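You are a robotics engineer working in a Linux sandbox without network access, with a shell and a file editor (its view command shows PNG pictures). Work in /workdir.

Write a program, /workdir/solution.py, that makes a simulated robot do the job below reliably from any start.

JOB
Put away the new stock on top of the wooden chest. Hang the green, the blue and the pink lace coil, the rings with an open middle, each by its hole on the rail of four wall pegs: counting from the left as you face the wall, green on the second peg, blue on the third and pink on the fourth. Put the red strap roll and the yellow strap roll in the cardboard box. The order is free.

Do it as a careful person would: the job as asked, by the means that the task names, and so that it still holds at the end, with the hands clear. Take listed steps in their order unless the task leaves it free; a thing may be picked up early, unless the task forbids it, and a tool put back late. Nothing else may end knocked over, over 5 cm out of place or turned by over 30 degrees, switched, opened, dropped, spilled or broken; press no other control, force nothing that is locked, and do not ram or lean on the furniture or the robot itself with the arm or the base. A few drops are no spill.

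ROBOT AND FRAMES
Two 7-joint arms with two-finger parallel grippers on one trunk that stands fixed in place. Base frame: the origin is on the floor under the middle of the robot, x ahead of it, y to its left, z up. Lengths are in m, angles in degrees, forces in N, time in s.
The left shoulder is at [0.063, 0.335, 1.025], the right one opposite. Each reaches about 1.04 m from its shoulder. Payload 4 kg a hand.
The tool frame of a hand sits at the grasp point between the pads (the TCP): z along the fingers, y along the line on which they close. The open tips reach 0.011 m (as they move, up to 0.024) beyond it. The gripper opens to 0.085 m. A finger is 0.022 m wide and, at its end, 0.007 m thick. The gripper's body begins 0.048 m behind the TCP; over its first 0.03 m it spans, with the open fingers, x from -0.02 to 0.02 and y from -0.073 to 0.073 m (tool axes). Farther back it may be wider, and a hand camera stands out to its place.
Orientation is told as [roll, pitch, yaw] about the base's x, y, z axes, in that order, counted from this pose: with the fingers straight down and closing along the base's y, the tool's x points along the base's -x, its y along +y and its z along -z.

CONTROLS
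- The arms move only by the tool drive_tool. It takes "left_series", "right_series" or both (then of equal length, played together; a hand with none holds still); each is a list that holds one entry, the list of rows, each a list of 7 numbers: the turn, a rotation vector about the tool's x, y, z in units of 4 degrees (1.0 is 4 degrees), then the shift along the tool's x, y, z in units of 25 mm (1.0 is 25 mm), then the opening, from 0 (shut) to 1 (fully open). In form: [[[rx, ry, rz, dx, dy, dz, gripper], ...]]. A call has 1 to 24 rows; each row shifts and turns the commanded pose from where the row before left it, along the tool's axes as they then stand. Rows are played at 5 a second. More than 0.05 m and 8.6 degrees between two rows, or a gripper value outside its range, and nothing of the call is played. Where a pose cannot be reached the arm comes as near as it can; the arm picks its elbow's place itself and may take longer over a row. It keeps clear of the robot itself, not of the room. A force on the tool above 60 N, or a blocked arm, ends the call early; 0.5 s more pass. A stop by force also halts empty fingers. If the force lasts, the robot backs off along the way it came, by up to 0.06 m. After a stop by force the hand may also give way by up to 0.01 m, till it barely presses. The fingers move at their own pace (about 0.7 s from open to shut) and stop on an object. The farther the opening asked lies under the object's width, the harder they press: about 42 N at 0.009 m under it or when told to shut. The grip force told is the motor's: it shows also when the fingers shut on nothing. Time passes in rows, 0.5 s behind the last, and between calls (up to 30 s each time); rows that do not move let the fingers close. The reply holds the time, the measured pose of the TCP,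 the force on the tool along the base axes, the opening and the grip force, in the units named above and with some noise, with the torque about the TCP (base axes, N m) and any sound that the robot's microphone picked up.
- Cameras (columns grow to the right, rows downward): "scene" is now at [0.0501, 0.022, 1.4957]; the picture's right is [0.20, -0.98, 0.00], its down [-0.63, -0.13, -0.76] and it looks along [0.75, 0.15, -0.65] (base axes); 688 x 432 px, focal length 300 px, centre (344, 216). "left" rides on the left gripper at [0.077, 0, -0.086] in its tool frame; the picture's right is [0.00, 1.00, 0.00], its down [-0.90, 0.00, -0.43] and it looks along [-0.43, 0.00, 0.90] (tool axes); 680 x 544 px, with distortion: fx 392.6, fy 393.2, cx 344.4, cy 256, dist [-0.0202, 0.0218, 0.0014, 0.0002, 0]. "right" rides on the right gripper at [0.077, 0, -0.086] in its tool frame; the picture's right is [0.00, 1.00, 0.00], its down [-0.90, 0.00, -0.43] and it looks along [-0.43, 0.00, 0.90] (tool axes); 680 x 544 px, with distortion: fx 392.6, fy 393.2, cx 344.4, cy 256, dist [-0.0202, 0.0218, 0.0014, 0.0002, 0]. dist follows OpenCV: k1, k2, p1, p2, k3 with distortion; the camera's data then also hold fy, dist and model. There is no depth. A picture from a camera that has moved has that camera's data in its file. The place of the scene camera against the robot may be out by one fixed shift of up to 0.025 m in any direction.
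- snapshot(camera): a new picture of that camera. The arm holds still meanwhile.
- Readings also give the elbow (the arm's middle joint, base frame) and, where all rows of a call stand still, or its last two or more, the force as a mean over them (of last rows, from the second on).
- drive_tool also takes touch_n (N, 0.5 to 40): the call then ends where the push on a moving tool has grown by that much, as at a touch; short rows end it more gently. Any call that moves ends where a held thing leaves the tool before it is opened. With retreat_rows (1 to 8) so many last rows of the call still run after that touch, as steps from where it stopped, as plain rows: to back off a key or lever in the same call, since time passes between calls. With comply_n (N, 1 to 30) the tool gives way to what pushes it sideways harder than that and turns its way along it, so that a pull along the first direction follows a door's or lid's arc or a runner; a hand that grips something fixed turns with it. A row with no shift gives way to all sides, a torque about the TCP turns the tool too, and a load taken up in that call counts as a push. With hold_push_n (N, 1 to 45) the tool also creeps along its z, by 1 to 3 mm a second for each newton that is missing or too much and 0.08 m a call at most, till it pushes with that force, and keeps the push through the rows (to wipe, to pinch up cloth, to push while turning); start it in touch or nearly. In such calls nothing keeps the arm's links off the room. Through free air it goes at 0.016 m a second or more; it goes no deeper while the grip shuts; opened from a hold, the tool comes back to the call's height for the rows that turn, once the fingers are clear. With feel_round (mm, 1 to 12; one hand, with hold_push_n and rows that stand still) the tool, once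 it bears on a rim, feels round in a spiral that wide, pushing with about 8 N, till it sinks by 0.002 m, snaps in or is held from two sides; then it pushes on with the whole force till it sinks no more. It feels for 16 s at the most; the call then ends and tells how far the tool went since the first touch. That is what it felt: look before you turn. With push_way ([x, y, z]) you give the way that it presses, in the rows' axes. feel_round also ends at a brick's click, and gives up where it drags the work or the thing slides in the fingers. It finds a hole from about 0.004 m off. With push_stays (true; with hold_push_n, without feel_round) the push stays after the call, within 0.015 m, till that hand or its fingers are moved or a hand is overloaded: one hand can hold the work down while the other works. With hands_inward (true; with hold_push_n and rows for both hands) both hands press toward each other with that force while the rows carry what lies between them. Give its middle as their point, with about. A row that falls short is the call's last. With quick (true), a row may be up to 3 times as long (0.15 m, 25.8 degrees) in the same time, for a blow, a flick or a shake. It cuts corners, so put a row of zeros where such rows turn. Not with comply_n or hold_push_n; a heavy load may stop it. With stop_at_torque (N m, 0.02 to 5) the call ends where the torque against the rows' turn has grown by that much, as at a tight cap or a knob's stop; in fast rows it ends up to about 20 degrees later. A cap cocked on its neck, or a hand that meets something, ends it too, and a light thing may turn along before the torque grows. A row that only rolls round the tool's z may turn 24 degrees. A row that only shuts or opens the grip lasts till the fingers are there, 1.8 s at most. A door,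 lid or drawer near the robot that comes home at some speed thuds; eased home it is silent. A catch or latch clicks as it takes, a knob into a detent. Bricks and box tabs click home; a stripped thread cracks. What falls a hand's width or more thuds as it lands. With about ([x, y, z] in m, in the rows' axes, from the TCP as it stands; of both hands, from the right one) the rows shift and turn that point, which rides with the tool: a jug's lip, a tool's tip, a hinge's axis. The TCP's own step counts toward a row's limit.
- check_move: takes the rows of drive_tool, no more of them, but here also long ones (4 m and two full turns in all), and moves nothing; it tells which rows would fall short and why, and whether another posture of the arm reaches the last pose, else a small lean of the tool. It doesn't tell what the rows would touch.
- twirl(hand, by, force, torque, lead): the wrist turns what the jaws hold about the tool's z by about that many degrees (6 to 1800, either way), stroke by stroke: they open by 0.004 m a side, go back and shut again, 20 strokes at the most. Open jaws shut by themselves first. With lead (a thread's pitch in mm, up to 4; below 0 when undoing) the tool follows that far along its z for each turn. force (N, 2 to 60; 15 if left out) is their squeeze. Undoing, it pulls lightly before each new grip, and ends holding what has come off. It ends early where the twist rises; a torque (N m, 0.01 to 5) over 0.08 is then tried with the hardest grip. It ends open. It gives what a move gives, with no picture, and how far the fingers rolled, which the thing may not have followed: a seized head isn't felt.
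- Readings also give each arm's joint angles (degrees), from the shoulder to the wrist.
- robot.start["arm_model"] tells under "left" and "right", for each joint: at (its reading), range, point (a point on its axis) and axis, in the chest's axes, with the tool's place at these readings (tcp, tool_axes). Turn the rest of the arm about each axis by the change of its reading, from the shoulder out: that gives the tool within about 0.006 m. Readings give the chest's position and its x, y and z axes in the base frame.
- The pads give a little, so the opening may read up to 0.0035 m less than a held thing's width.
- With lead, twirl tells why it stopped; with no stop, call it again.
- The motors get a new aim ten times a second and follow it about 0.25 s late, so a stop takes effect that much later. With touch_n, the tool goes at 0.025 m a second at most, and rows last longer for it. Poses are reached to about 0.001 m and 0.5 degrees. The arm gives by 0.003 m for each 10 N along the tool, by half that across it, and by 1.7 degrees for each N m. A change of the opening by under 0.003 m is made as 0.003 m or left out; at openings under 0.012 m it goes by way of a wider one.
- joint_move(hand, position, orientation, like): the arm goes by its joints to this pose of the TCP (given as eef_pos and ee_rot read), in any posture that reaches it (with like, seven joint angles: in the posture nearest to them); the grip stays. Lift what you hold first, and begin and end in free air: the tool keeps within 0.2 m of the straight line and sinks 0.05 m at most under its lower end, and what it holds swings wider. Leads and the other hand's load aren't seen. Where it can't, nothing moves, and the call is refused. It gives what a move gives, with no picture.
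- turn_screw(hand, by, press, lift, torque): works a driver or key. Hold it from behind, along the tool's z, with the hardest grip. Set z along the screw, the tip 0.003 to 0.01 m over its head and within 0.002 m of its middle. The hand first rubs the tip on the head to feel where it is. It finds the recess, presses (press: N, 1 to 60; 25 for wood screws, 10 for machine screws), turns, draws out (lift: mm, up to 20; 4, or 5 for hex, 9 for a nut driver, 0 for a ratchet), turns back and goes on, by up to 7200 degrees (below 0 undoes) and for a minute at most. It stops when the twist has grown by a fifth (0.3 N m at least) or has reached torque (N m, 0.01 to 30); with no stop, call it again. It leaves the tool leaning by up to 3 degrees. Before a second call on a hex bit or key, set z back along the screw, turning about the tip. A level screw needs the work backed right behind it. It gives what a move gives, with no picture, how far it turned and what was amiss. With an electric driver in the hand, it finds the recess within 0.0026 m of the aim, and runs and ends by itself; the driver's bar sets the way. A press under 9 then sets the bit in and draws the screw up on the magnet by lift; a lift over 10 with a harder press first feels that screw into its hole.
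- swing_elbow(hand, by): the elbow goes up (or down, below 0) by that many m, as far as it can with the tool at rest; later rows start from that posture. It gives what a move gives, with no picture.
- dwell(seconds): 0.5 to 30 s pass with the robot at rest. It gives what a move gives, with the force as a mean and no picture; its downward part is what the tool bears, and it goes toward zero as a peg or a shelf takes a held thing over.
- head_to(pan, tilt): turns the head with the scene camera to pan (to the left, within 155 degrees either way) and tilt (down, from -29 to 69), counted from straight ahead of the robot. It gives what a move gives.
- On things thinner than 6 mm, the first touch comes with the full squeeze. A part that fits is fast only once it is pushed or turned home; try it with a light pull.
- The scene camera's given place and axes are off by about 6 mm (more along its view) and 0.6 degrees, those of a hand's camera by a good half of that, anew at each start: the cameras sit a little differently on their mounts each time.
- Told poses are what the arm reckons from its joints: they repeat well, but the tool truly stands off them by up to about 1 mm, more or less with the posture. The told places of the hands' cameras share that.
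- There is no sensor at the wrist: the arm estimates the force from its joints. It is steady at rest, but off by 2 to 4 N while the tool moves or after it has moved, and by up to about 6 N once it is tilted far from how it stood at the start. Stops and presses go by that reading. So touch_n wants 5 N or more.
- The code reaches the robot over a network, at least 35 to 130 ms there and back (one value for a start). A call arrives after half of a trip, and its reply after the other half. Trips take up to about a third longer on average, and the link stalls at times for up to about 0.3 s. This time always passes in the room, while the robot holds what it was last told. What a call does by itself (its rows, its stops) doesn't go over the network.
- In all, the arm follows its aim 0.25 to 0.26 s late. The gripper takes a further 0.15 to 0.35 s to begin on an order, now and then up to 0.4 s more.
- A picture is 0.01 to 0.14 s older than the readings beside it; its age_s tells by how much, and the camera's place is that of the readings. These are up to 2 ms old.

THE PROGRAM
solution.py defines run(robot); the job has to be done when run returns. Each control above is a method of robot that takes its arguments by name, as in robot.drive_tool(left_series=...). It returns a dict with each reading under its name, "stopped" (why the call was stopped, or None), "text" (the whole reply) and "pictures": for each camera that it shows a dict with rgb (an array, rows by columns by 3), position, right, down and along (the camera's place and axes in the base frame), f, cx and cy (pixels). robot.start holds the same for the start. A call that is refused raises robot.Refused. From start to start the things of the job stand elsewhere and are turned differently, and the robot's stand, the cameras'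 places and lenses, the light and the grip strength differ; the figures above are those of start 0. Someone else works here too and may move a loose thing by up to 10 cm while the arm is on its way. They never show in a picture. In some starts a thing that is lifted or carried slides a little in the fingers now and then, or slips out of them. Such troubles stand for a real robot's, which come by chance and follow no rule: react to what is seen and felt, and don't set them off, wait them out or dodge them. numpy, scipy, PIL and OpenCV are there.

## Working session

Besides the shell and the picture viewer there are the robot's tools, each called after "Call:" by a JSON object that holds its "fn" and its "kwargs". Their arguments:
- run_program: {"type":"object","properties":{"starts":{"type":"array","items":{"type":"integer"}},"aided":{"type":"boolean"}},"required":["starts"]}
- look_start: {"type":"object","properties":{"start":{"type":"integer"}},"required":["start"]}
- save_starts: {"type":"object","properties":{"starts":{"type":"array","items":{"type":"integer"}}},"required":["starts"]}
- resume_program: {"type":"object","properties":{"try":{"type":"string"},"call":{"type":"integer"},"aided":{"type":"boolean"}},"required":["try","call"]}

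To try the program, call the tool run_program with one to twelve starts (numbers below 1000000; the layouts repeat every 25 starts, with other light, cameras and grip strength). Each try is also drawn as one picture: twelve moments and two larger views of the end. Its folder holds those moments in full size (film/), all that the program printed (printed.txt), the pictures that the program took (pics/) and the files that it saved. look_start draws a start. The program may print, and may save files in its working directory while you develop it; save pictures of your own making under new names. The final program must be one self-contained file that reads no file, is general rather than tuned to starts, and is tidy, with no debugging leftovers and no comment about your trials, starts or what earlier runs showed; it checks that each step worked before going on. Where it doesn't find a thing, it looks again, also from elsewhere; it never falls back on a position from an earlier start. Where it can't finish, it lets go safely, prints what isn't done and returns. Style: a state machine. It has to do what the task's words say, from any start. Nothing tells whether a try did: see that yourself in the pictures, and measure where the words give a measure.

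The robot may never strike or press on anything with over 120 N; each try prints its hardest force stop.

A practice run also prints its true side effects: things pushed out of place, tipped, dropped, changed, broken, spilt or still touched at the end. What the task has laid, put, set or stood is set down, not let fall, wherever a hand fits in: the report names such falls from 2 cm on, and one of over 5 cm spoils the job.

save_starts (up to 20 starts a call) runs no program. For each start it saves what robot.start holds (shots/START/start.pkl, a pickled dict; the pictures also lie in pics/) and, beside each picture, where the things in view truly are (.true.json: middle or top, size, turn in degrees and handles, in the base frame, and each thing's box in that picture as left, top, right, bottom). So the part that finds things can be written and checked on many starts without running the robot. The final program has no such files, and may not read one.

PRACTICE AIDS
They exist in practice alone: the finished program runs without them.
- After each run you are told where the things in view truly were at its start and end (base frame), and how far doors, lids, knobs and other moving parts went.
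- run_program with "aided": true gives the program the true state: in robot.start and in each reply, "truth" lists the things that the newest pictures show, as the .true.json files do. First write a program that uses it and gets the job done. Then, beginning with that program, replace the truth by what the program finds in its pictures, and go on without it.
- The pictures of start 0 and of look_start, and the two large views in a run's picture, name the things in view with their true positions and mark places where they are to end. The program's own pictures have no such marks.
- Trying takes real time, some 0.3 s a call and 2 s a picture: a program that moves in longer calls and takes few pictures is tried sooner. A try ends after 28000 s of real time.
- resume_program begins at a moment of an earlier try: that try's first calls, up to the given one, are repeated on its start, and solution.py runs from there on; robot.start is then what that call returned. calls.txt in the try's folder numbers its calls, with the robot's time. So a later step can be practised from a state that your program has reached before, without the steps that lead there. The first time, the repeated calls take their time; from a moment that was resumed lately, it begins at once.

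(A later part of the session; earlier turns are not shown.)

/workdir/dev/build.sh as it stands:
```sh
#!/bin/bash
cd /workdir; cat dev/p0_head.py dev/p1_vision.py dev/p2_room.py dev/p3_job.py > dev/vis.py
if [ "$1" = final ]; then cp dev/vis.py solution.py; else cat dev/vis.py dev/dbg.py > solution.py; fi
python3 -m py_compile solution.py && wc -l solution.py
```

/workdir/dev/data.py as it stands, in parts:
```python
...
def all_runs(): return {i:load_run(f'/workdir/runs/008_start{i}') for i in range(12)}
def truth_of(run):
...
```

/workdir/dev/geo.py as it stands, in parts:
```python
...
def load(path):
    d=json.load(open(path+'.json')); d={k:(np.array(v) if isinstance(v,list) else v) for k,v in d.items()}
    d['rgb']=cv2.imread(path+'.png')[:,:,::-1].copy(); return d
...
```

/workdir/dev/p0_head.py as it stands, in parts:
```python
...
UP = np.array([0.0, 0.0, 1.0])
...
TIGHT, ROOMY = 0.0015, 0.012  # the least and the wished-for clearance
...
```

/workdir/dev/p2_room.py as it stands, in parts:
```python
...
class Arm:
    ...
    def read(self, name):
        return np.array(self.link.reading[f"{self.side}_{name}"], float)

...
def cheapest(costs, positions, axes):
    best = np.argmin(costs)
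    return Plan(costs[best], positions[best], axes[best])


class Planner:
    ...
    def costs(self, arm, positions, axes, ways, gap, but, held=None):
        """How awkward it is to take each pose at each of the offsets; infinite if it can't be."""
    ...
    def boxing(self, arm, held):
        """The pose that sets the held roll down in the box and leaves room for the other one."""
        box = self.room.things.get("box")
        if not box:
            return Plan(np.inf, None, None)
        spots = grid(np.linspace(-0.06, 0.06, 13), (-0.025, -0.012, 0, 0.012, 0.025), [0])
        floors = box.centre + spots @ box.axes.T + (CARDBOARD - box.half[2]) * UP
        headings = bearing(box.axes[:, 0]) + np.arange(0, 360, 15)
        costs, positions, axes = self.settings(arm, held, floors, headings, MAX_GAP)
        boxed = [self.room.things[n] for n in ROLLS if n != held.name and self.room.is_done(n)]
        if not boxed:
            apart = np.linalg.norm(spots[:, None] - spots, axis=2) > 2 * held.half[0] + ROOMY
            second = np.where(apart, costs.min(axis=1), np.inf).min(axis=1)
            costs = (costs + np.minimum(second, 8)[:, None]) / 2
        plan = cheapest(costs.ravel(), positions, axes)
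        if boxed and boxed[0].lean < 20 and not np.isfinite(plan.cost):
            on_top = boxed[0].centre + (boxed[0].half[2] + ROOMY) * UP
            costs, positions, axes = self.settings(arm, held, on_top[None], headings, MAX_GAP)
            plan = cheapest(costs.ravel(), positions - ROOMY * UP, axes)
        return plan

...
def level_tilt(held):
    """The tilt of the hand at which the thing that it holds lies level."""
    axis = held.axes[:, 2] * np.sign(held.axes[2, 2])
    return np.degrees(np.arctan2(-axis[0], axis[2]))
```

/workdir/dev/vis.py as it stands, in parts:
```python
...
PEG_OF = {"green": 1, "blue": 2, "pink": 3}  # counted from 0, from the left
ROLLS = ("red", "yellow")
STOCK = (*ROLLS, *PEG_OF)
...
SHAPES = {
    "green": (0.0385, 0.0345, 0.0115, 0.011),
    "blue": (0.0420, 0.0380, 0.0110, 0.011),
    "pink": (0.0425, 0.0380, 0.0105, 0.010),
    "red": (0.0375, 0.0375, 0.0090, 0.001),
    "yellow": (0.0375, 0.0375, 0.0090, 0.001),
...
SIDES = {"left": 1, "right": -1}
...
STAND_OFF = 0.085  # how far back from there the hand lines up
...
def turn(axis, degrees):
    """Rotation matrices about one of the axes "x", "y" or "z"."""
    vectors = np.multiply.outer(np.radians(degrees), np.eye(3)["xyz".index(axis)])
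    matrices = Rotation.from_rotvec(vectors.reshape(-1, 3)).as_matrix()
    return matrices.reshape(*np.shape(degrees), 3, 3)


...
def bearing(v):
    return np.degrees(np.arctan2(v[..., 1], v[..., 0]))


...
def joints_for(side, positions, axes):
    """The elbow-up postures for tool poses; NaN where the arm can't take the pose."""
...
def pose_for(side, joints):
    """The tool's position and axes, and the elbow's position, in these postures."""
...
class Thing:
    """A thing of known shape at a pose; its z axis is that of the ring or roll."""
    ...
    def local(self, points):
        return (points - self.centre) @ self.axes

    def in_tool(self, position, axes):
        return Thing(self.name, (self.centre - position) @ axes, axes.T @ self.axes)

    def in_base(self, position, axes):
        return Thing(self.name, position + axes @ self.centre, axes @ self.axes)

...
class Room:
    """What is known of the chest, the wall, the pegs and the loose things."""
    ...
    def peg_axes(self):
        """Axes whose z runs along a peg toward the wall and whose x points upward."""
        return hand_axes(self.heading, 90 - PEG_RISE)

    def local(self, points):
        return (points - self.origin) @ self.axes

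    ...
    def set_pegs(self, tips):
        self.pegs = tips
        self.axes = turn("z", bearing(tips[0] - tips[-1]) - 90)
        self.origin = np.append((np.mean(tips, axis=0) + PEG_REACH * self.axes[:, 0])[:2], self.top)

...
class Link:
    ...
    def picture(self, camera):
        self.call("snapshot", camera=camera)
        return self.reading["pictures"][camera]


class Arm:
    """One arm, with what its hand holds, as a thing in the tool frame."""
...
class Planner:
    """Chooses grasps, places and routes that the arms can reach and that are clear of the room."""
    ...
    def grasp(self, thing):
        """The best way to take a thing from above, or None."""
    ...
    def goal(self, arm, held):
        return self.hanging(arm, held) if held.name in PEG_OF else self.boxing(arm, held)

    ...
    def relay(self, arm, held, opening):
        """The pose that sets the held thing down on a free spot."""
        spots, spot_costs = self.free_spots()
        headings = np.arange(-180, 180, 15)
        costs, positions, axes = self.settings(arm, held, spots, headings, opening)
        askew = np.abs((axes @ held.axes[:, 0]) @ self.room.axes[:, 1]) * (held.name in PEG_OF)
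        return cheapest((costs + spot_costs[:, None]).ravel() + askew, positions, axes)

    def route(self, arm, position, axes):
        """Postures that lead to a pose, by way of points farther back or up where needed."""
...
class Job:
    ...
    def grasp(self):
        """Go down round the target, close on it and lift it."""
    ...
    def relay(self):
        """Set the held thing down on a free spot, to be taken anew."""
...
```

```bash
cd /workdir; cat > dev/t_plan.py <<'E'
import sys,pickle,time,json,glob; sys.path.insert(0,'/workdir/dev')
from vis import *
np.set_printoptions(precision=3,suppress=True,linewidth=200)
class FL:
    def __init__(s): s.reading={}
    def set(s,h,q,gap=0.085):
        p,A,e=pose_for(h,q); s.reading.update({h+'_eef_pos':p,h+'_ee_rot':Rotation.from_matrix(A@np.diag([-1.,1,-1])).as_euler('xyz',degrees=True),h+'_elbow':e,h+'_joint angles':q,h+'_finger_gap':gap})
def world(T):
    pg=np.array(T['second']['top']); wall=pg[0]+0.065
    room=Room(np.array([wall,pg[1]-0.08,0.86])); room.set_pegs(np.array([[wall-0.107,pg[1]+0.16-0.16*k,1.16] for k in range(4)]))
    for n in SHAPES:
        if n in T: room.things[n]=Thing(n,np.array(T[n]['centre']),turn('z',T[n]['yaw']))
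    L=FL(); arms=[Arm(L,h) for h in SIDES]
    for a in arms: L.set(a.side,joints_for(a.side,*a.park_pose))
    return room,L,arms,Planner(room,arms)
def desc(p): return 'c%.1f h%.0f t%.0f'%(p.cost,(bearing(p.axes[:,1])+270)%360-180,np.degrees(np.arctan2(p.axes[2,0],-p.axes[2,2])))
def go(P,L,a,pos,ax,gap=0.085):
    try: r=P.route(a,pos,ax)
    except Setback as e: r=[joints_for(a.side,pos,ax)]; L.set(a.side,r[-1],gap); return '[NOROUTE]'
    L.set(a.side,r[-1],gap); return '' if len(r)==1 else '[via%d]'%(len(r)-1)
def simulate(T,tag):
    room,L,arms,P=world(T); out=[]; t0=time.time()
    for n in STOCK:
        s=n[:3]+':'
        for k in range(3):
            p=P.grasp(room.things[n])
            if not p: s+=' NOGRASP'; break
            a=p.arm; s+=' %s%s%s %s'%(go(P,L,a,*p.hover),a.side[0].upper(),'w' if p.width<0.05 else '',desc(p))
            a.held=room.things.pop(n).in_tool(p.position,p.axes)
            g=P.goal(a,a.held) if p.direct else P.relay(a,a.held,p.opening)
            if g.position is None or not np.isfinite(g.cost): s+=' NOPLACE'; a.held=None; break
            hang=p.direct and n in PEG_OF
            s+=' >'+go(P,L,a,*((g.position-STAND_OFF*room.peg_axes[:,2],g.axes) if hang else g.hover))+('' if p.direct else 'RELAY ')+desc(g)
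            room.things[n]=a.held.in_base(g.position,g.axes); a.held=None
            if n in ROLLS and p.direct: s+=' @%s'%np.round(room.things['box'].local(room.things[n].centre)*1e3).astype(int)
            s+=go(P,L,a,*a.park_pose)
            if p.direct: break
        out.append(s)
    print(tag,'%.0fs'%(time.time()-t0),' | '.join(out))
if __name__=='__main__':
    import os
    if not os.path.exists('dev/truths.pkl'):
        from data import *
        pickle.dump({i:truth_of(r) for i,r in all_runs().items()},open('dev/truths.pkl','wb'))
    for i,T in pickle.load(open('dev/truths.pkl','rb')).items(): simulate(T,i)
E
time python3 dev/t_plan.py
```

```text
0 2s red: [via1]L c6.5 h-20 t40 >[via1]c2.5 h-71 t40 @[-50 -25 -13] | yel: [via1]R c6.6 h15 t50 >c2.1 h19 t50 @[-50 -25   5] | gre: L c3.6 h-80 t20 >[via1]c0.5 h0 t102 | blu: R c4.0 h75 t30 >[via1]c0.1 h0 t112 | pin: R c2.5 h10 t30 >[via1]c0.0 h0 t112
1 3s red: [via1]L c4.2 h-10 t30 >[via1]c1.1 h113 t30 @[-40  12 -13] | yel: [via1]L c5.2 h-25 t50 >c0.6 h8 t50 @[-40  12   5] | gre: L c2.4 h0 t20 >[via1]c0.4 h0 t102 | blu: L c3.5 h-30 t30 >[via1]c0.4 h0 t112[via1] | pin: R c3.5 h55 t20 >[via1]c0.8 h0 t102
2 3s red: L c4.5 h-20 t30 >[via1]c1.0 h-29 t30 @[-60  12 -13][via1] | yel: [via1]L c4.4 h-10 t30 >c1.0 h-29 t30 @[ 30  12 -13] | gre: L c3.1 h30 t20 >[via1]c0.4 h0 t102 | blu: R c3.8 h55 t30 >[via1]c0.2 h0 t112 | pin: R c3.0 h-5 t20 >[via1]c0.8 h0 t102
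3 3s red: L c5.9 h20 t30 >[via1]c2.5 h-45 t30 @[-30 -25 -13] | yel: [via1]R c15.8 h10 t40 >RELAY c1.3 h30 t40 L c5.3 h-15 t30 >[via1]c2.2 h30 t30 @[ 50  12 -13] | gre: L c2.6 h-5 t20 >[via1]c0.4 h0 t102 | blu: L c4.3 h-70 t30 >[via1]c0.4 h0 t112 | pin: R c3.9 h90 t30 >[via1]c0.0 h0 t112
4 3s red: [via1]L c3.4 h-5 t20 >[via1]c0.7 h-32 t20 @[-60  12 -13][via1] | yel: [via1]L c4.7 h-20 t30 >[via1]c1.2 h-32 t30 @[ 30  12 -13] | gre: L c2.4 h-10 t20 >[via1]c0.4 h0 t102 | blu: R c4.1 h-80 t30 >[via1]c0.2 h0 t112 | pin: R c3.1 h-10 t20 >[via1]c0.8 h0 t102
5 2s red: [via1]L c3.9 h-10 t30 >c0.6 h6 t30 @[-50 -12 -13] | yel: [via1]L c6.4 h-25 t50 >c1.9 h21 t50 @[-50 -12   5] | gre: L c2.6 h-10 t20 >[via1]c0.4 h0 t102 | blu: R c3.0 h25 t30 >[via1]c0.2 h0 t112 | pin: R c3.3 h-30 t20 >[via1]c0.8 h0 t102
6 3s red: L c3.3 h-10 t20 >c0.4 h-73 t20 @[-40 -12 -13] | yel: [via1]R c3.6 h-10 t30 >c0.3 h17 t30 @[-40 -12   5] | gre: R c3.2 h35 t20 >c0.6 h0 t102 | blu: R c3.3 h5 t20 >[via1]c1.0 h0 t102 | pin: R c3.7 h-75 t30 >[via1]c0.0 h0 t112
7 3s red: L c2.2 h0 t10 >c0.3 h33 t10 @[-40  12 -13] | yel: [via1]L c6.0 h-25 t50 >c1.4 h3 t50 @[-40  12   5] | gre: L c3.4 h-80 t20 >[via1]c0.4 h0 t102 | blu: R c3.7 h35 t30 >[via1]c0.2 h0 t112 | pin: R c3.5 h50 t20 >[via1]c0.8 h0 t102
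8 2s red: [via1]L c4.6 h-55 t30 >c0.9 h-21 t30 @[-60  12 -13][via1] | yel: [via1]R c4.2 h0 t30 >[via1]c0.9 h39 t30 @[ 30 -12 -13][via1] | gre: L c3.1 h25 t20 >[via1]c0.5 h0 t102 | blu: R c3.9 h-60 t30 >[via1]c0.1 h0 t112 | pin: R c2.6 h15 t30 >[via1]c0.0 h0 t112
9 3s red: L c4.1 h-10 t30 >[via1]c0.9 h-120 t30 @[-50 -12 -13] | yel: L c2.1 h0 t10 >c0.2 h-30 t10 @[ 40 -12 -13] | gre: L c2.6 h0 t20 >[via1]c0.4 h0 t102 | blu: R c3.4 h15 t30 >[via1]c0.2 h0 t112 | pin: R c3.1 h-20 t20 >[via1]c0.8 h0 t102
10 2s red: L c6.0 h0 t30 >c3.3 h-8 t30 @[-60   0 -13] | yel: L c5.1 h-15 t30 >[via1]c1.7 h22 t30 @[ 30  12 -13] | gre: L c2.7 h15 t20 >[via1]c0.4 h0 t102 | blu: R c3.2 h20 t30 >[via1]c0.2 h0 t112 | pin: R c3.4 h-30 t20 >[via1]c0.8 h0 t102
11 2s red: [via1]L c7.0 h-20 t40 >[via1]c3.1 h-20 t40 @[-60  25 -13] | yel: [via1]L c7.1 h-25 t50 >[via1]c2.3 h-20 t50 @[-60  25   5] | gre: L c3.2 h-65 t20 >[via1]c0.4 h0 t102 | blu: R c4.2 h-75 t30 >[via1]c0.2 h0 t112 | pin: R c3.8 h85 t30 >[via1]c0.0 h0 t112
real	0m36.882s
user	0m36.325s
sys	0m0.444s
```

```bash
cd /workdir; python3 - <<'E'
s=open('/workdir/dev/p2_room.py').read()
s=s.replace('''            plan = cheapest(costs.ravel(), positions - ROOMY * UP, axes)
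''','''            plan = cheapest(costs.ravel() + 2 + level_tilt(held) / 5, positions - ROOMY * UP, axes)
''')
open('/workdir/dev/p2_room.py','w').write(s)
E
dev/build.sh
```

```text
1376 solution.py
```

Call:
{"fn": "run_program", "kwargs": {"starts": [4], "aided": true}}

```text
start 4: the program ran to its end; ended at 396 s after 202 calls; force stops 0; side effects: none; picture: runs/010_start4/film.png
truly, at the start (base frame, m): lace coil middle [0.511, -0.103, 0.871], turned 96.0 degrees; third coil peg top [0.835, -0.07, 1.162], turned -90.0 degrees; lace coil middle [0.501, 0.153, 0.871], turned 171.0 degrees; second coil peg top [0.835, 0.09, 1.162], turned -90.0 degrees; lace coil middle [0.494, -0.211, 0.871], turned 162.0 degrees; fourth coil peg top [0.835, -0.23, 1.162], turned -90.0 degrees; wide strap roll middle [0.753, 0.043, 0.869], turned -40.0 degrees; order box middle [0.733, 0.269, 0.885], turned 178.0 degrees; wide strap roll middle [0.763, -0.107, 0.869], turned 131.0 degrees
truly, at the end (base frame, m): lace coil middle [0.831, -0.07, 1.146], turned 145.0 degrees; third coil peg top [0.835, -0.07, 1.162], turned -90.0 degrees; lace coil middle [0.828, 0.088, 1.146], turned -75.0 degrees; second coil peg top [0.835, 0.09, 1.162], turned -90.0 degrees; lace coil middle [0.837, -0.231, 1.143], turned 24.0 degrees; fourth coil peg top [0.835, -0.23, 1.162], turned -90.0 degrees; wide strap roll middle [0.783, 0.255, 0.873], turned -84.0 degrees; order box middle [0.733, 0.269, 0.885], turned 178.0 degrees; wide strap roll middle [0.703, 0.281, 0.873], turned 179.0 degrees; narrow strap roll middle [0.675, -0.21, 0.866], turned 78.0 degrees
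truly, parts that move: top stock chest drawer slides from 0 (shut) to 343 (open) mm: 0 at the start, 0 to 0 on the way, 0 at the end; second stock chest drawer slides from 0 (shut) to 343 (open) mm: 0 at the start, 0 to 0 on the way, 0 at the end
HANG: joint_move was refused: it found no way there; nothing moved
GRASP: stopped in row 4 (right hand): the held thing left the tool; the commanded pose is now the measured one
HANG: stopped (right hand): the held thing left the tool; the commanded pose is now the measured one
```

```bash
cd /workdir; cat > dev/lg.py <<'E'
import sys,re
# compact view of a run's log: lg.py run [from] [to] [-v]
run=sys.argv[1]; a=int(sys.argv[2]) if len(sys.argv)>2 else 0; b=int(sys.argv[3]) if len(sys.argv)>3 else 10**9; v='-v' in sys.argv
n=0; tgt=None
for l in open(f'/workdir/runs/{run}/log.txt'):
    m=re.match(r'  #(\d+)',l)
    if m: n=int(m[1])
    if l.startswith('=='): tgt=l.split()[2]
    if not a<=n<=b: continue
    if not v:
        if 'seen' in l[:12] and not(('seen '+str(tgt)) in l or (tgt in('red','yellow') and 'seen box' in l)): continue
        if m and 'snapshot' in l: l='  #%d snap %s\n'%(n,l.split("'")[-2])
        elif m and ' joint ' in l and 'stopped' not in l: continue
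        l=re.sub(r' rpy \[.*?\] q \[.*?\]','',l)
    print(re.sub(r' +',' ',l.rstrip())[:200])
E
python3 dev/lg.py 010_start4 0 400 | head -230
```

```text
== FIND_CHEST None call 0
 #3 snap left
 #6 snap right
 #9 head_to {'pan': 0, 'tilt': 35}
 #10 snap scene
== FIND_PEGS None call 10
 #12 snap left
 #14 snap left
 #17 snap right
 #19 snap right
 room [0.8983 0.0099 0.8638] -0.23298421254864368 [ 0.7928 0.2491 1.1612 0.791 0.0895 1.1626 0.7907 -0.0693 1.1631 0.7909 -0.2278 1.1633] {'left': array([0.0004, 0.0049, 0.0023]), 'right': array([0.00
== FEEL_TOP None call 19
 #21 47.1 drive r p [0.6078, 0.0109, 0.968] F [-0.3, 0.3, 1.6] gap 0.0
 #22 50.5 drive r p [0.608, 0.0112, 0.8998] F [0.3, -0.8, 0.3] gap 0.0
 #23 55.3 drive r p [0.6085, 0.0111, 0.883] F [-0.6, -1.5, 2.2] gap 0.0 stopped in row 21 (right hand): the force on the tool changed by as much as was asked; the commanded pose now lies on the row's 
 #24 56.8 drive r p [0.608, 0.0109, 0.9674] F [1.4, -1.9, -1.1] gap 0.0
 #25 58.8 drive r p [0.608, 0.0109, 0.9675] F [0.9, -2.1, -0.6] gap 0.0853
 room [0.8983 0.0099 0.8588] -0.23298421254864368 [ 0.7928 0.2491 1.1612 0.791 0.0895 1.1626 0.7907 -0.0693 1.1631 0.7909 -0.2278 1.1633] {'left': array([0.0004, 0.0049, 0.0023]), 'right': array([0.00
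== SURVEY None call 25
 #28 snap scene
== AIM red call 28
 plan grasp cost 3.4 left [0.745 0.0418 0.8778] heading -5 tilt 20 open 0.085 direct True (0.9s)
 #32 snap left
 seen red [0.7538 0.0429 0.8683] yaw 0 lean 0 mf 0.3 dbt 2.1 * | true [0.753, 0.043, 0.869] yaw 140 tilt 0 err [ 0.8 -0.1 -0.7]
 plan grasp cost 1.9 left [0.7512 0.0431 0.8778] heading -5 tilt 20 open 0.085 direct True (0.8s)
 #33 73.1 drive l p [0.7511, 0.0433, 0.9587] F [0.5, -1.0, 0.3] gap 0.0853
 #34 snap left
 seen red [0.7538 0.0429 0.868 ] yaw 180 lean 0 mf 0.3 dbt 2.3 * | true [0.753, 0.043, 0.869] yaw 140 tilt 0 err [ 0.8 -0.1 -1. ]
 seen box [0.7685 0.2925 0.8838] yaw 85 lean 0 mf 3.1 dbt 8.9 * | true [0.733, 0.269, 0.885] yaw 178 tilt 0 err [35.5 23.5 -1.2]
== GRASP red call 34
 #35 77.5 drive l p [0.7513, 0.0431, 0.8768] F [1.3, 0.4, 0.9] gap 0.0853
 #36 snap left
 in hand [-0.0017 -0.0001 0.0096] level tilt 23 yaw 175 | true [0.753, 0.043, 0.869] yaw 140 tilt 0 err [-0. 0.1 -1.8]
 #37 79.5 drive l p [0.7519, 0.0428, 0.8786] F [1.1, -0.1, 3.1] gap 0.0741
 #38 80.9 drive l p [0.7504, 0.0428, 0.9563] F [1.5, -1.4, -0.3] gap 0.0741
== BOX red call 38
 #39 snap scene
 seen box [0.7268 0.2613 0.8834] yaw 177 lean 0 mf 2.5 dbt 13.2 * | true [0.733, 0.269, 0.885] yaw 178 tilt 0 err [-6.2 -7.7 -1.6]
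 plan boxing cost 0.8 [0.6845 0.2524 0.8801] heading -33 tilt 23 open 0.085 direct True (0.4s)
 #41 snap left
 in hand [-0.0021 0.0001 0.0097] level tilt 22 yaw 176 | true [0.686, 0.252, 0.951] yaw 113 tilt 3 err [-0.4 -0.6 -0.1]
 #42 snap scene
 seen box [0.726 0.2611 0.8834] yaw 177 lean 0 mf 2.1 dbt 13.5 * | true [0.733, 0.269, 0.885] yaw 178 tilt 0 err [-7. -7.9 -1.6]
 #43 snap left
 seen box [0.7836 0.3226 0.8838] yaw 64 lean 0 mf 3.7 dbt 3.5 * | true [0.733, 0.269, 0.885] yaw 178 tilt 0 err [50.6 53.6 -1.2]
 plan boxing cost 0.3 [0.7761 0.2828 0.881 ] heading -56 tilt 22 open 0.085 direct True (0.3s)
 #45 snap left
 in hand [-0.0044 0.0004 0.0098] level tilt 22 yaw 177 | true [0.776, 0.284, 0.95] yaw 87 tilt 2 err [-0.3 -0.8 -0.5]
 #46 snap scene
 seen box [0.7261 0.2601 0.8835] yaw 177 lean 0 mf 2.2 dbt 13.5 * | true [0.733, 0.269, 0.885] yaw 178 tilt 0 err [-6.9 -8.9 -1.5]
 #47 snap left
 seen box [0.7327 0.2675 0.8836] yaw 179 lean 0 mf 0.4 dbt 3.8 * | true [0.733, 0.269, 0.885] yaw 178 tilt 0 err [-0.3 -1.5 -1.4]
 plan boxing cost 0.7 [0.783 0.2542 0.8819] heading -46 tilt 22 open 0.085 direct True (0.4s)
 #48 92.8 drive l p [0.7822, 0.2536, 0.9627] F [1.5, -0.6, -0.5] gap 0.0741
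 #49 snap left
 in hand [-0.005 0.0005 0.0108] level tilt 20 yaw 179 | true [0.782, 0.255, 0.951] yaw 95 tilt 3 err [-0.6 -1.2 -0.2]
 #50 snap scene
 seen box [0.7274 0.2608 0.8835] yaw 178 lean 0 mf 1.7 dbt 13.2 | true [0.733, 0.269, 0.885] yaw 178 tilt 0 err [-5.6 -8.2 -1.5]
 #51 snap left
 seen box [0.7326 0.2674 0.8836] yaw 179 lean 0 mf 0.3 dbt 4.0 * | true [0.733, 0.269, 0.885] yaw 178 tilt 0 err [-0.4 -1.6 -1.4]
 #52 97.9 drive l p [0.783, 0.2533, 0.8898] F [1.5, -1.5, 1.2] gap 0.0741
 #53 100.3 drive l p [0.783, 0.2542, 0.8859] F [0.4, -0.7, 2.4] gap 0.0741 stopped in row 9 (left hand): the force on the tool changed by as much as was asked; the commanded pose now lies on the row's
 #54 102.0 drive l p [0.7831, 0.2542, 0.886] F [1.4, -0.5, 1.6] gap 0.0853
 #55 103.4 drive l p [0.7822, 0.2543, 0.9616] F [0.9, -0.4, -0.9] gap 0.0853
== SURVEY red call 55
 #59 snap scene
 seen box [0.7259 0.2602 0.8834] yaw 178 lean 0 mf 1.8 dbt 13.2 | true [0.733, 0.269, 0.885] yaw 178 tilt 0 err [-7.1 -8.8 -1.6]
 seen red [0.7844 0.2494 0.8708] yaw 180 lean 0 mf 1.3 dbt 13.8 | true [0.783, 0.255, 0.873] yaw 96 tilt 0 err [ 1.4 -5.6 -2.2]
== AIM yellow call 59
 plan grasp cost 4.8 left [ 0.7595 -0.1095 0.878 ] heading -20 tilt 30 open 0.085 direct True (0.5s)
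 #63 snap left
 seen yellow [ 0.7639 -0.1082 0.8682] yaw 180 lean 0 mf 0.3 dbt 2.0 * | true [0.763, -0.107, 0.869] yaw 131 tilt 0 err [ 0.9 -1.2 -0.8]
 plan grasp cost 3.0 left [ 0.7603 -0.1068 0.878 ] heading -20 tilt 30 open 0.085 direct True (0.4s)
 #64 118.3 drive l p [0.7607, -0.1068, 0.9589] F [2.1, -0.7, 0.4] gap 0.0853
 #65 snap left
 seen yellow [ 0.7637 -0.1084 0.8682] yaw 180 lean 0 mf 0.3 dbt 2.0 * | true [0.763, -0.107, 0.869] yaw 131 tilt 0 err [ 0.7 -1.4 -0.8]
== GRASP yellow call 65
 #66 122.6 drive l p [0.76, -0.1061, 0.8771] F [1.3, -1.4, 0.2] gap 0.0853
 #67 snap left
 in hand [-0.0015 0.0009 0.0099] level tilt 33 yaw 154 | true [0.763, -0.107, 0.869] yaw 131 tilt 0 err [ 0.1 -1.2 -1.3]
 #68 124.7 drive l p [0.7601, -0.1064, 0.8792] F [0.0, -1.1, 2.8] gap 0.0744
 #69 126.2 drive l p [0.7599, -0.107, 0.9552] F [0.9, -1.8, -0.9] gap 0.0744
== BOX yellow call 69
 #70 snap scene
 plan boxing cost 2.2 [0.6993 0.2782 0.8807] heading 29 tilt 33 open 0.085 direct True (0.2s)
 #73 snap left
 in hand [-0.0017 -0.0004 0.0109] level tilt 35 yaw 165 | true [0.703, 0.281, 0.952] yaw 179 tilt 2 err [ 0. -0.1 -0.5]
 #74 snap scene
 seen box [0.7261 0.2603 0.8835] yaw 178 lean 0 mf 2.3 dbt 13.2 | true [0.733, 0.269, 0.885] yaw 178 tilt 0 err [-6.9 -8.7 -1.5]
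 #75 snap left
 #76 135.6 drive l p [0.6995, 0.2783, 0.8878] F [-0.1, -2.0, 0.6] gap 0.0744
 #77 137.8 drive l p [0.6996, 0.2779, 0.8841] F [1.0, -1.1, 2.1] gap 0.0744 stopped in row 8 (left hand): the force on the tool changed by as much as was asked; the commanded pose now lies on the row'
 #78 139.4 drive l p [0.6996, 0.2779, 0.8841] F [1.0, -1.5, 1.8] gap 0.0853
 #79 140.8 drive l p [0.6988, 0.279, 0.9616] F [1.1, -1.9, 1.0] gap 0.0853
== SURVEY yellow call 79
 #81 snap scene
 seen box [0.7259 0.2605 0.8834] yaw 178 lean 0 mf 1.8 dbt 13.2 | true [0.733, 0.269, 0.885] yaw 178 tilt 0 err [-7.1 -8.5 -1.6]
 seen yellow [0.7029 0.2753 0.8709] yaw 180 lean 0 mf 1.6 dbt 18.5 | true [0.703, 0.281, 0.873] yaw 179 tilt 0 err [-0.1 -5.7 -2.1]
== AIM green call 81
 plan grasp cost 2.5 left [0.4934 0.1461 0.8795] heading -25 tilt 20 open 0.085 direct True (0.3s)
 #83 snap left
 seen green [0.5013 0.1519 0.8696] yaw 165 lean 0 mf 0.4 dbt 2.0 * | true [0.501, 0.153, 0.871] yaw 171 tilt 0 err [ 0.3 -1.1 -1.4]
 plan grasp cost 1.5 left [0.4982 0.153 0.8795] heading -20 tilt 20 open 0.085 direct True (0.2s)
 #84 149.7 drive l p [0.4983, 0.1531, 0.9596] F [0.9, -0.2, -0.5] gap 0.0853
 #85 snap left
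 seen green [0.5016 0.1521 0.8696] yaw 166 lean 0 mf 0.5 dbt 2.0 * | true [0.501, 0.153, 0.871] yaw 171 tilt 0 err [ 0.6 -0.9 -1.4]
== GRASP green call 85
 #86 154.0 drive l p [0.4984, 0.1528, 0.8795] F [0.2, -1.1, 1.5] gap 0.0853
 #87 snap left
 in hand [-0.0025 -0.0006 0.0145] level tilt 29 yaw 173 | true [0.501, 0.153, 0.871] yaw 171 tilt 0 err [ 0.1 -0.5 -6. ]
 #88 156.0 drive l p [0.4981, 0.1525, 0.8798] F [0.5, -0.7, 1.4] gap 0.0688
 #89 157.4 drive l p [0.4981, 0.1533, 0.9596] F [0.6, -0.4, -0.8] gap 0.0688
== HANG green call 89
 plan hanging cost 0.2 [0.8191 0.0894 1.1536] heading -0 tilt 111 open 0.085 direct True (0.0s)
!! SETBACK HANG joint_move was refused: it found no way there; nothing moved
== RECOVER green call 92
== RELAY green call 92
 plan relay cost 0.9 [0.5742 0.0437 0.8842] heading -30 tilt 29 open 0.085 direct True (0.3s)
 #95 172.7 drive l p [0.573, 0.0439, 0.8916] F [1.2, -0.4, 0.9] gap 0.0688
 #96 176.3 drive l p [0.5755, 0.0432, 0.8807] F [0.5, -1.0, 2.5] gap 0.0688 stopped in row 16 (left hand): the force on the tool changed by as much as was asked; the commanded pose now lies on the row
 #97 178.1 drive l p [0.5744, 0.0434, 0.8806] F [0.6, 0.1, 0.5] gap 0.0853
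 #98 179.7 drive l p [0.5742, 0.044, 0.9645] F [1.3, -0.3, -0.6] gap 0.0853
== SURVEY green call 98
 #100 snap scene
 seen green [0.5751 0.0369 0.8702] yaw 167 lean 0 mf 0.6 dbt 11.3 | true [0.579, 0.041, 0.871] yaw 162 tilt 0 err [-3.9 -4.1 -0.8]
== AIM green call 100
 plan grasp cost 2.5 left [0.5771 0.0415 0.8791] heading -20 tilt 10 open 0.085 direct True (0.3s)
 #102 snap left
 seen green [0.5791 0.041 0.8697] yaw 156 lean 0 mf 0.5 dbt 2.0 * | true [0.579, 0.041, 0.871] yaw 162 tilt 0 err [ 0.1 -0. -1.3]
 plan grasp cost 1.6 left [0.5761 0.0424 0.8795] heading -25 tilt 20 open 0.085 direct True (0.2s)
 #103 187.9 drive l p [0.5758, 0.0426, 0.9597] F [0.7, -1.3, 0.1] gap 0.0853
 #104 snap left
 seen green [0.579 0.0408 0.8696] yaw 157 lean 0 mf 0.5 dbt 2.0 * | true [0.579, 0.041, 0.871] yaw 162 tilt 0 err [ 0. -0.2 -1.4]
== GRASP green call 104
 #105 192.3 drive l p [0.5759, 0.0428, 0.8806] F [0.8, -0.6, 0.3] gap 0.0853
 #106 snap left
 in hand [-0.0027 0.0003 0.0157] level tilt 29 yaw 179 | true [0.579, 0.041, 0.871] yaw 162 tilt 0 err [-0.6 0.4 -6.1]
 #107 194.6 drive l p [0.5763, 0.0423, 0.8814] F [1.1, 0.0, 3.3] gap 0.0679
 #108 195.9 drive l p [0.5755, 0.0423, 0.9588] F [-0.1, 0.1, 0.6] gap 0.0673
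== HANG green call 108
 plan hanging cost 0.2 [0.8179 0.0894 1.1534] heading -0 tilt 111 open 0.085 direct True (0.0s)
 #113 snap left
 in hand [-0.0021 -0.0004 0.0163] level tilt 30 yaw 178 | true [0.745, 0.09, 1.169] yaw 104 tilt 91 err [4.9 0.4 0.3]
 plan hanging cost 0.2 [0.8177 0.089 1.1523] heading -0 tilt 112 open 0.085 direct True (0.0s)
 #114 210.9 drive l p [0.8179, 0.0896, 1.1538] F [1.6, -3.0, 1.2] gap 0.0673
 #115 snap left
 in hand [-0.002 -0.0005 0.0166] level tilt 31 yaw 179 | true [0.829, 0.09, 1.157] yaw 105 tilt 91 err [5.1 0.1 1. ]
 #116 215.0 drive l p [0.8171, 0.0892, 1.143] F [3.3, -3.0, 1.6] gap 0.0673 stopped in row 16 (left hand): the force on the tool changed by as much as was asked; the commanded pose now lies on the row
 #117 216.6 drive l p [0.8171, 0.0892, 1.143] F [2.0, -2.1, 0.8] gap 0.0853
 #118 218.2 drive l p [0.7323, 0.0893, 1.1548] F [1.3, -2.7, 0.1] gap 0.0853
== SURVEY green call 118
 #123 snap scene
 seen green [0.8383 0.0881 1.138 ] yaw 95 lean 88 mf 0.4 dbt 12.0 | true [0.828, 0.088, 1.146] yaw 105 tilt 91 err [10.3 0.1 -8. ]
== AIM blue call 123
 plan grasp cost 4.1 right [ 0.5111 -0.1062 0.8775] heading 80 tilt 20 open 0.085 direct True (0.3s)
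 #125 snap right
 seen blue [ 0.5089 -0.1021 0.8675] yaw 93 lean 0 mf 1.0 dbt 2.0 * | true [0.511, -0.103, 0.871] yaw 96 tilt 0 err [-2.1 0.9 -3.5]
 plan grasp cost 2.2 right [ 0.5087 -0.1046 0.8775] heading 85 tilt 20 open 0.085 direct True (0.1s)
 #126 235.9 drive r p [0.5088, -0.1048, 0.9569] F [-0.6, -2.1, 0.1] gap 0.0853
 #127 snap right
 seen blue [ 0.5089 -0.1023 0.8676] yaw 93 lean 0 mf 0.9 dbt 2.0 * | true [0.511, -0.103, 0.871] yaw 96 tilt 0 err [-2.1 0.7 -3.4]
== GRASP blue call 127
 #128 239.9 drive r p [0.5078, -0.1054, 0.8767] F [1.7, -1.2, 0.4] gap 0.0853
 #129 snap right
 in hand [-0.0034 0.0011 0.015 ] level tilt 20 yaw 169 | true [0.511, -0.103, 0.871] yaw 96 tilt 0 err [-2. -0.7 -9.5]
 #130 241.8 drive r p [0.5086, -0.1052, 0.88] F [0.3, -0.7, 3.1] gap 0.0741
 #131 243.2 drive r p [0.5081, -0.1043, 0.955] F [1.2, -1.4, -1.6] gap 0.0285 stopped in row 4 (right hand): the held thing left the tool; the commanded pose is now the measured one
!! SETBACK GRASP stopped in row 4 (right hand): the held thing left the tool; the commanded pose is now the measured one
== RECOVER blue call 131
== RELAY blue call 131
 plan relay cost 0.8 [0.5766 0.0112 0.8857] heading 0 tilt 20 open 0.085 direct True (0.5s)
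 #133 254.4 drive r p [0.5762, 0.0111, 0.8932] F [1.1, -0.6, 1.4] gap 0.0
 #134 257.8 drive r p [0.5767, 0.0107, 0.8851] F [0.3, -0.8, 1.9] gap 0.0 stopped in row 14 (right hand): the force on the tool changed by as much as was asked; the commanded pose now lies on the row'
 #135 260.0 drive r p [0.5767, 0.0111, 0.8854] F [-0.3, -0.6, 1.5] gap 0.0853
 #136 261.5 drive r p [0.5762, 0.0113, 0.966] F [0.4, 1.0, -0.8] gap 0.0853
== SURVEY blue call 136
 #138 snap scene
 seen blue [ 0.5214 -0.1047 0.8697] yaw 98 lean 0 mf 0.5 dbt 10.9 * | true [0.522, -0.103, 0.871] yaw 96 tilt 0 err [-0.6 -1.7 -1.3]
== AIM blue call 138
 plan grasp cost 4.1 right [ 0.5207 -0.101 0.8777] heading -80 tilt 30 open 0.085 direct True (0.2s)
 #141 snap right
 seen blue [ 0.52 -0.1027 0.8679] yaw 93 lean 0 mf 0.7 dbt 2.1 * | true [0.522, -0.103, 0.871] yaw 96 tilt 0 err [-2. 0.3 -3.1]
 plan grasp cost 2.5 right [ 0.5198 -0.1001 0.8775] heading -85 tilt 20 open 0.085 direct True (0.1s)
 #142 274.6 drive r p [0.5203, -0.1001, 0.9572] F [0.5, -1.6, -0.6] gap 0.0853
 #143 snap right
 seen blue [ 0.52 -0.1028 0.8679] yaw 94 lean 0 mf 0.6 dbt 2.0 * | true [0.522, -0.103, 0.871] yaw 96 tilt 0 err [-2. 0.2 -3.1]
== GRASP blue call 143
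 #144 278.7 drive r p [0.5206, -0.1015, 0.8773] F [-0.4, 0.3, -0.4] gap 0.0853
 #145 snap right
 in hand [-0.0048 0.0006 0.0147] level tilt 23 yaw 2 | true [0.522, -0.103, 0.871] yaw 96 tilt 0 err [-1.9 0.9 -9.1]
 #146 281.2 drive r p [0.5208, -0.1008, 0.8776] F [-1.9, 0.7, -0.6] gap 0.0753
 #147 282.6 drive r p [0.5197, -0.0999, 0.9568] F [0.7, -1.2, -0.9] gap 0.0753
== HANG blue call 147
 plan hanging cost 0.3 [ 0.8178 -0.0695 1.1579] heading -0 tilt 105 open 0.085 direct True (0.0s)
 #153 snap right
 in hand [-0.0049 0.0004 0.0193] level tilt 19 yaw 6 | true [0.75, -0.072, 1.173] yaw 21 tilt 86 err [ 4.6 2.4 -3.2]
 plan hanging cost 0.3 [ 0.8133 -0.0691 1.1581] heading -0 tilt 101 open 0.085 direct True (0.0s)
 #154 297.1 drive r p [0.7279, -0.0684, 1.1702] F [2.9, 1.2, 0.9] gap 0.0707
 #155 snap right
 in hand [-0.0051 0.0006 0.0211] level tilt 23 yaw 7 | true [0.744, -0.072, 1.173] yaw 7 tilt 82 err [ 5.6 3. -3.8]
 plan hanging cost 0.3 [ 0.8116 -0.0688 1.1565] heading -0 tilt 105 open 0.085 direct True (0.0s)
 #156 301.5 drive r p [0.8128, -0.0686, 1.1584] F [1.1, -0.3, 0.1] gap 0.0707
 #157 snap right
 in hand [-0.0054 0.0004 0.0222] level tilt 27 yaw 7 | true [0.828, -0.071, 1.161] yaw 7 tilt 82 err [ 7.6 2. -3.6]
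 #158 306.0 drive r p [0.8123, -0.0679, 1.1437] F [2.6, 2.5, 3.5] gap 0.0707 stopped in row 19 (right hand): the force on the tool changed by as much as was asked; the commanded pose now lies on the r
 #159 307.6 drive r p [0.8128, -0.0689, 1.1441] F [1.8, 1.2, 0.1] gap 0.0853
 #160 309.1 drive r p [0.7278, -0.069, 1.1559] F [1.8, 0.0, 1.6] gap 0.0853
== SURVEY blue call 160
 #164 snap scene
 seen blue [ 0.8437 -0.0689 1.1372] yaw 82 lean 87 mf 0.5 dbt 12.0 | true [0.831, -0.07, 1.146] yaw 145 tilt 89 err [12.7 1.1 -8.8]
== AIM pink call 164
 plan grasp cost 2.7 right [ 0.4906 -0.2086 0.8775] heading -15 tilt 20 open 0.085 direct True (0.2s)
 #166 snap right
 seen pink [ 0.4923 -0.211 0.868 ] yaw 170 lean 0 mf 0.4 dbt 2.0 * | true [0.494, -0.211, 0.871] yaw 162 tilt 0 err [-1.7 -0. -3. ]
 plan grasp cost 1.8 right [ 0.4898 -0.2106 0.8775] heading -10 tilt 20 open 0.085 direct True (0.1s)
 #167 324.1 drive r p [0.4892, -0.211, 0.9571] F [0.9, -1.8, 0.4] gap 0.0853
 #168 snap right
 seen pink [ 0.4923 -0.2111 0.868 ] yaw 169 lean 0 mf 0.4 dbt 2.0 * | true [0.494, -0.211, 0.871] yaw 162 tilt 0 err [-1.7 -0.1 -3. ]
== GRASP pink call 168
 #169 328.2 drive r p [0.4893, -0.2106, 0.8774] F [0.1, 0.0, 1.8] gap 0.0853
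 #170 snap right
 in hand [-0.0027 0.0002 0.0136] level tilt 18 yaw 2 | true [0.494, -0.211, 0.871] yaw 162 tilt 0 err [-2.7 -0.2 -7.3]
 #171 330.3 drive r p [0.49, -0.2108, 0.8783] F [0.3, -0.4, 3.9] gap 0.076
 #172 331.7 drive r p [0.4889, -0.2103, 0.9569] F [-0.4, -1.7, -0.4] gap 0.0753
== HANG pink call 172
 plan hanging cost 0.1 [ 0.8196 -0.2279 1.1577] heading -0 tilt 100 open 0.085 direct True (0.0s)
 #173 333.9 joint r p [0.5731, -0.1426, 0.985] F [-0.2, -1.0, 0.9] gap 0.0403 stopped (right hand): the held thing left the tool; the commanded pose is now the measured one
!! SETBACK HANG stopped (right hand): the held thing left the tool; the commanded pose is now the measured one
== RECOVER pink call 173
== RELAY pink call 173
```

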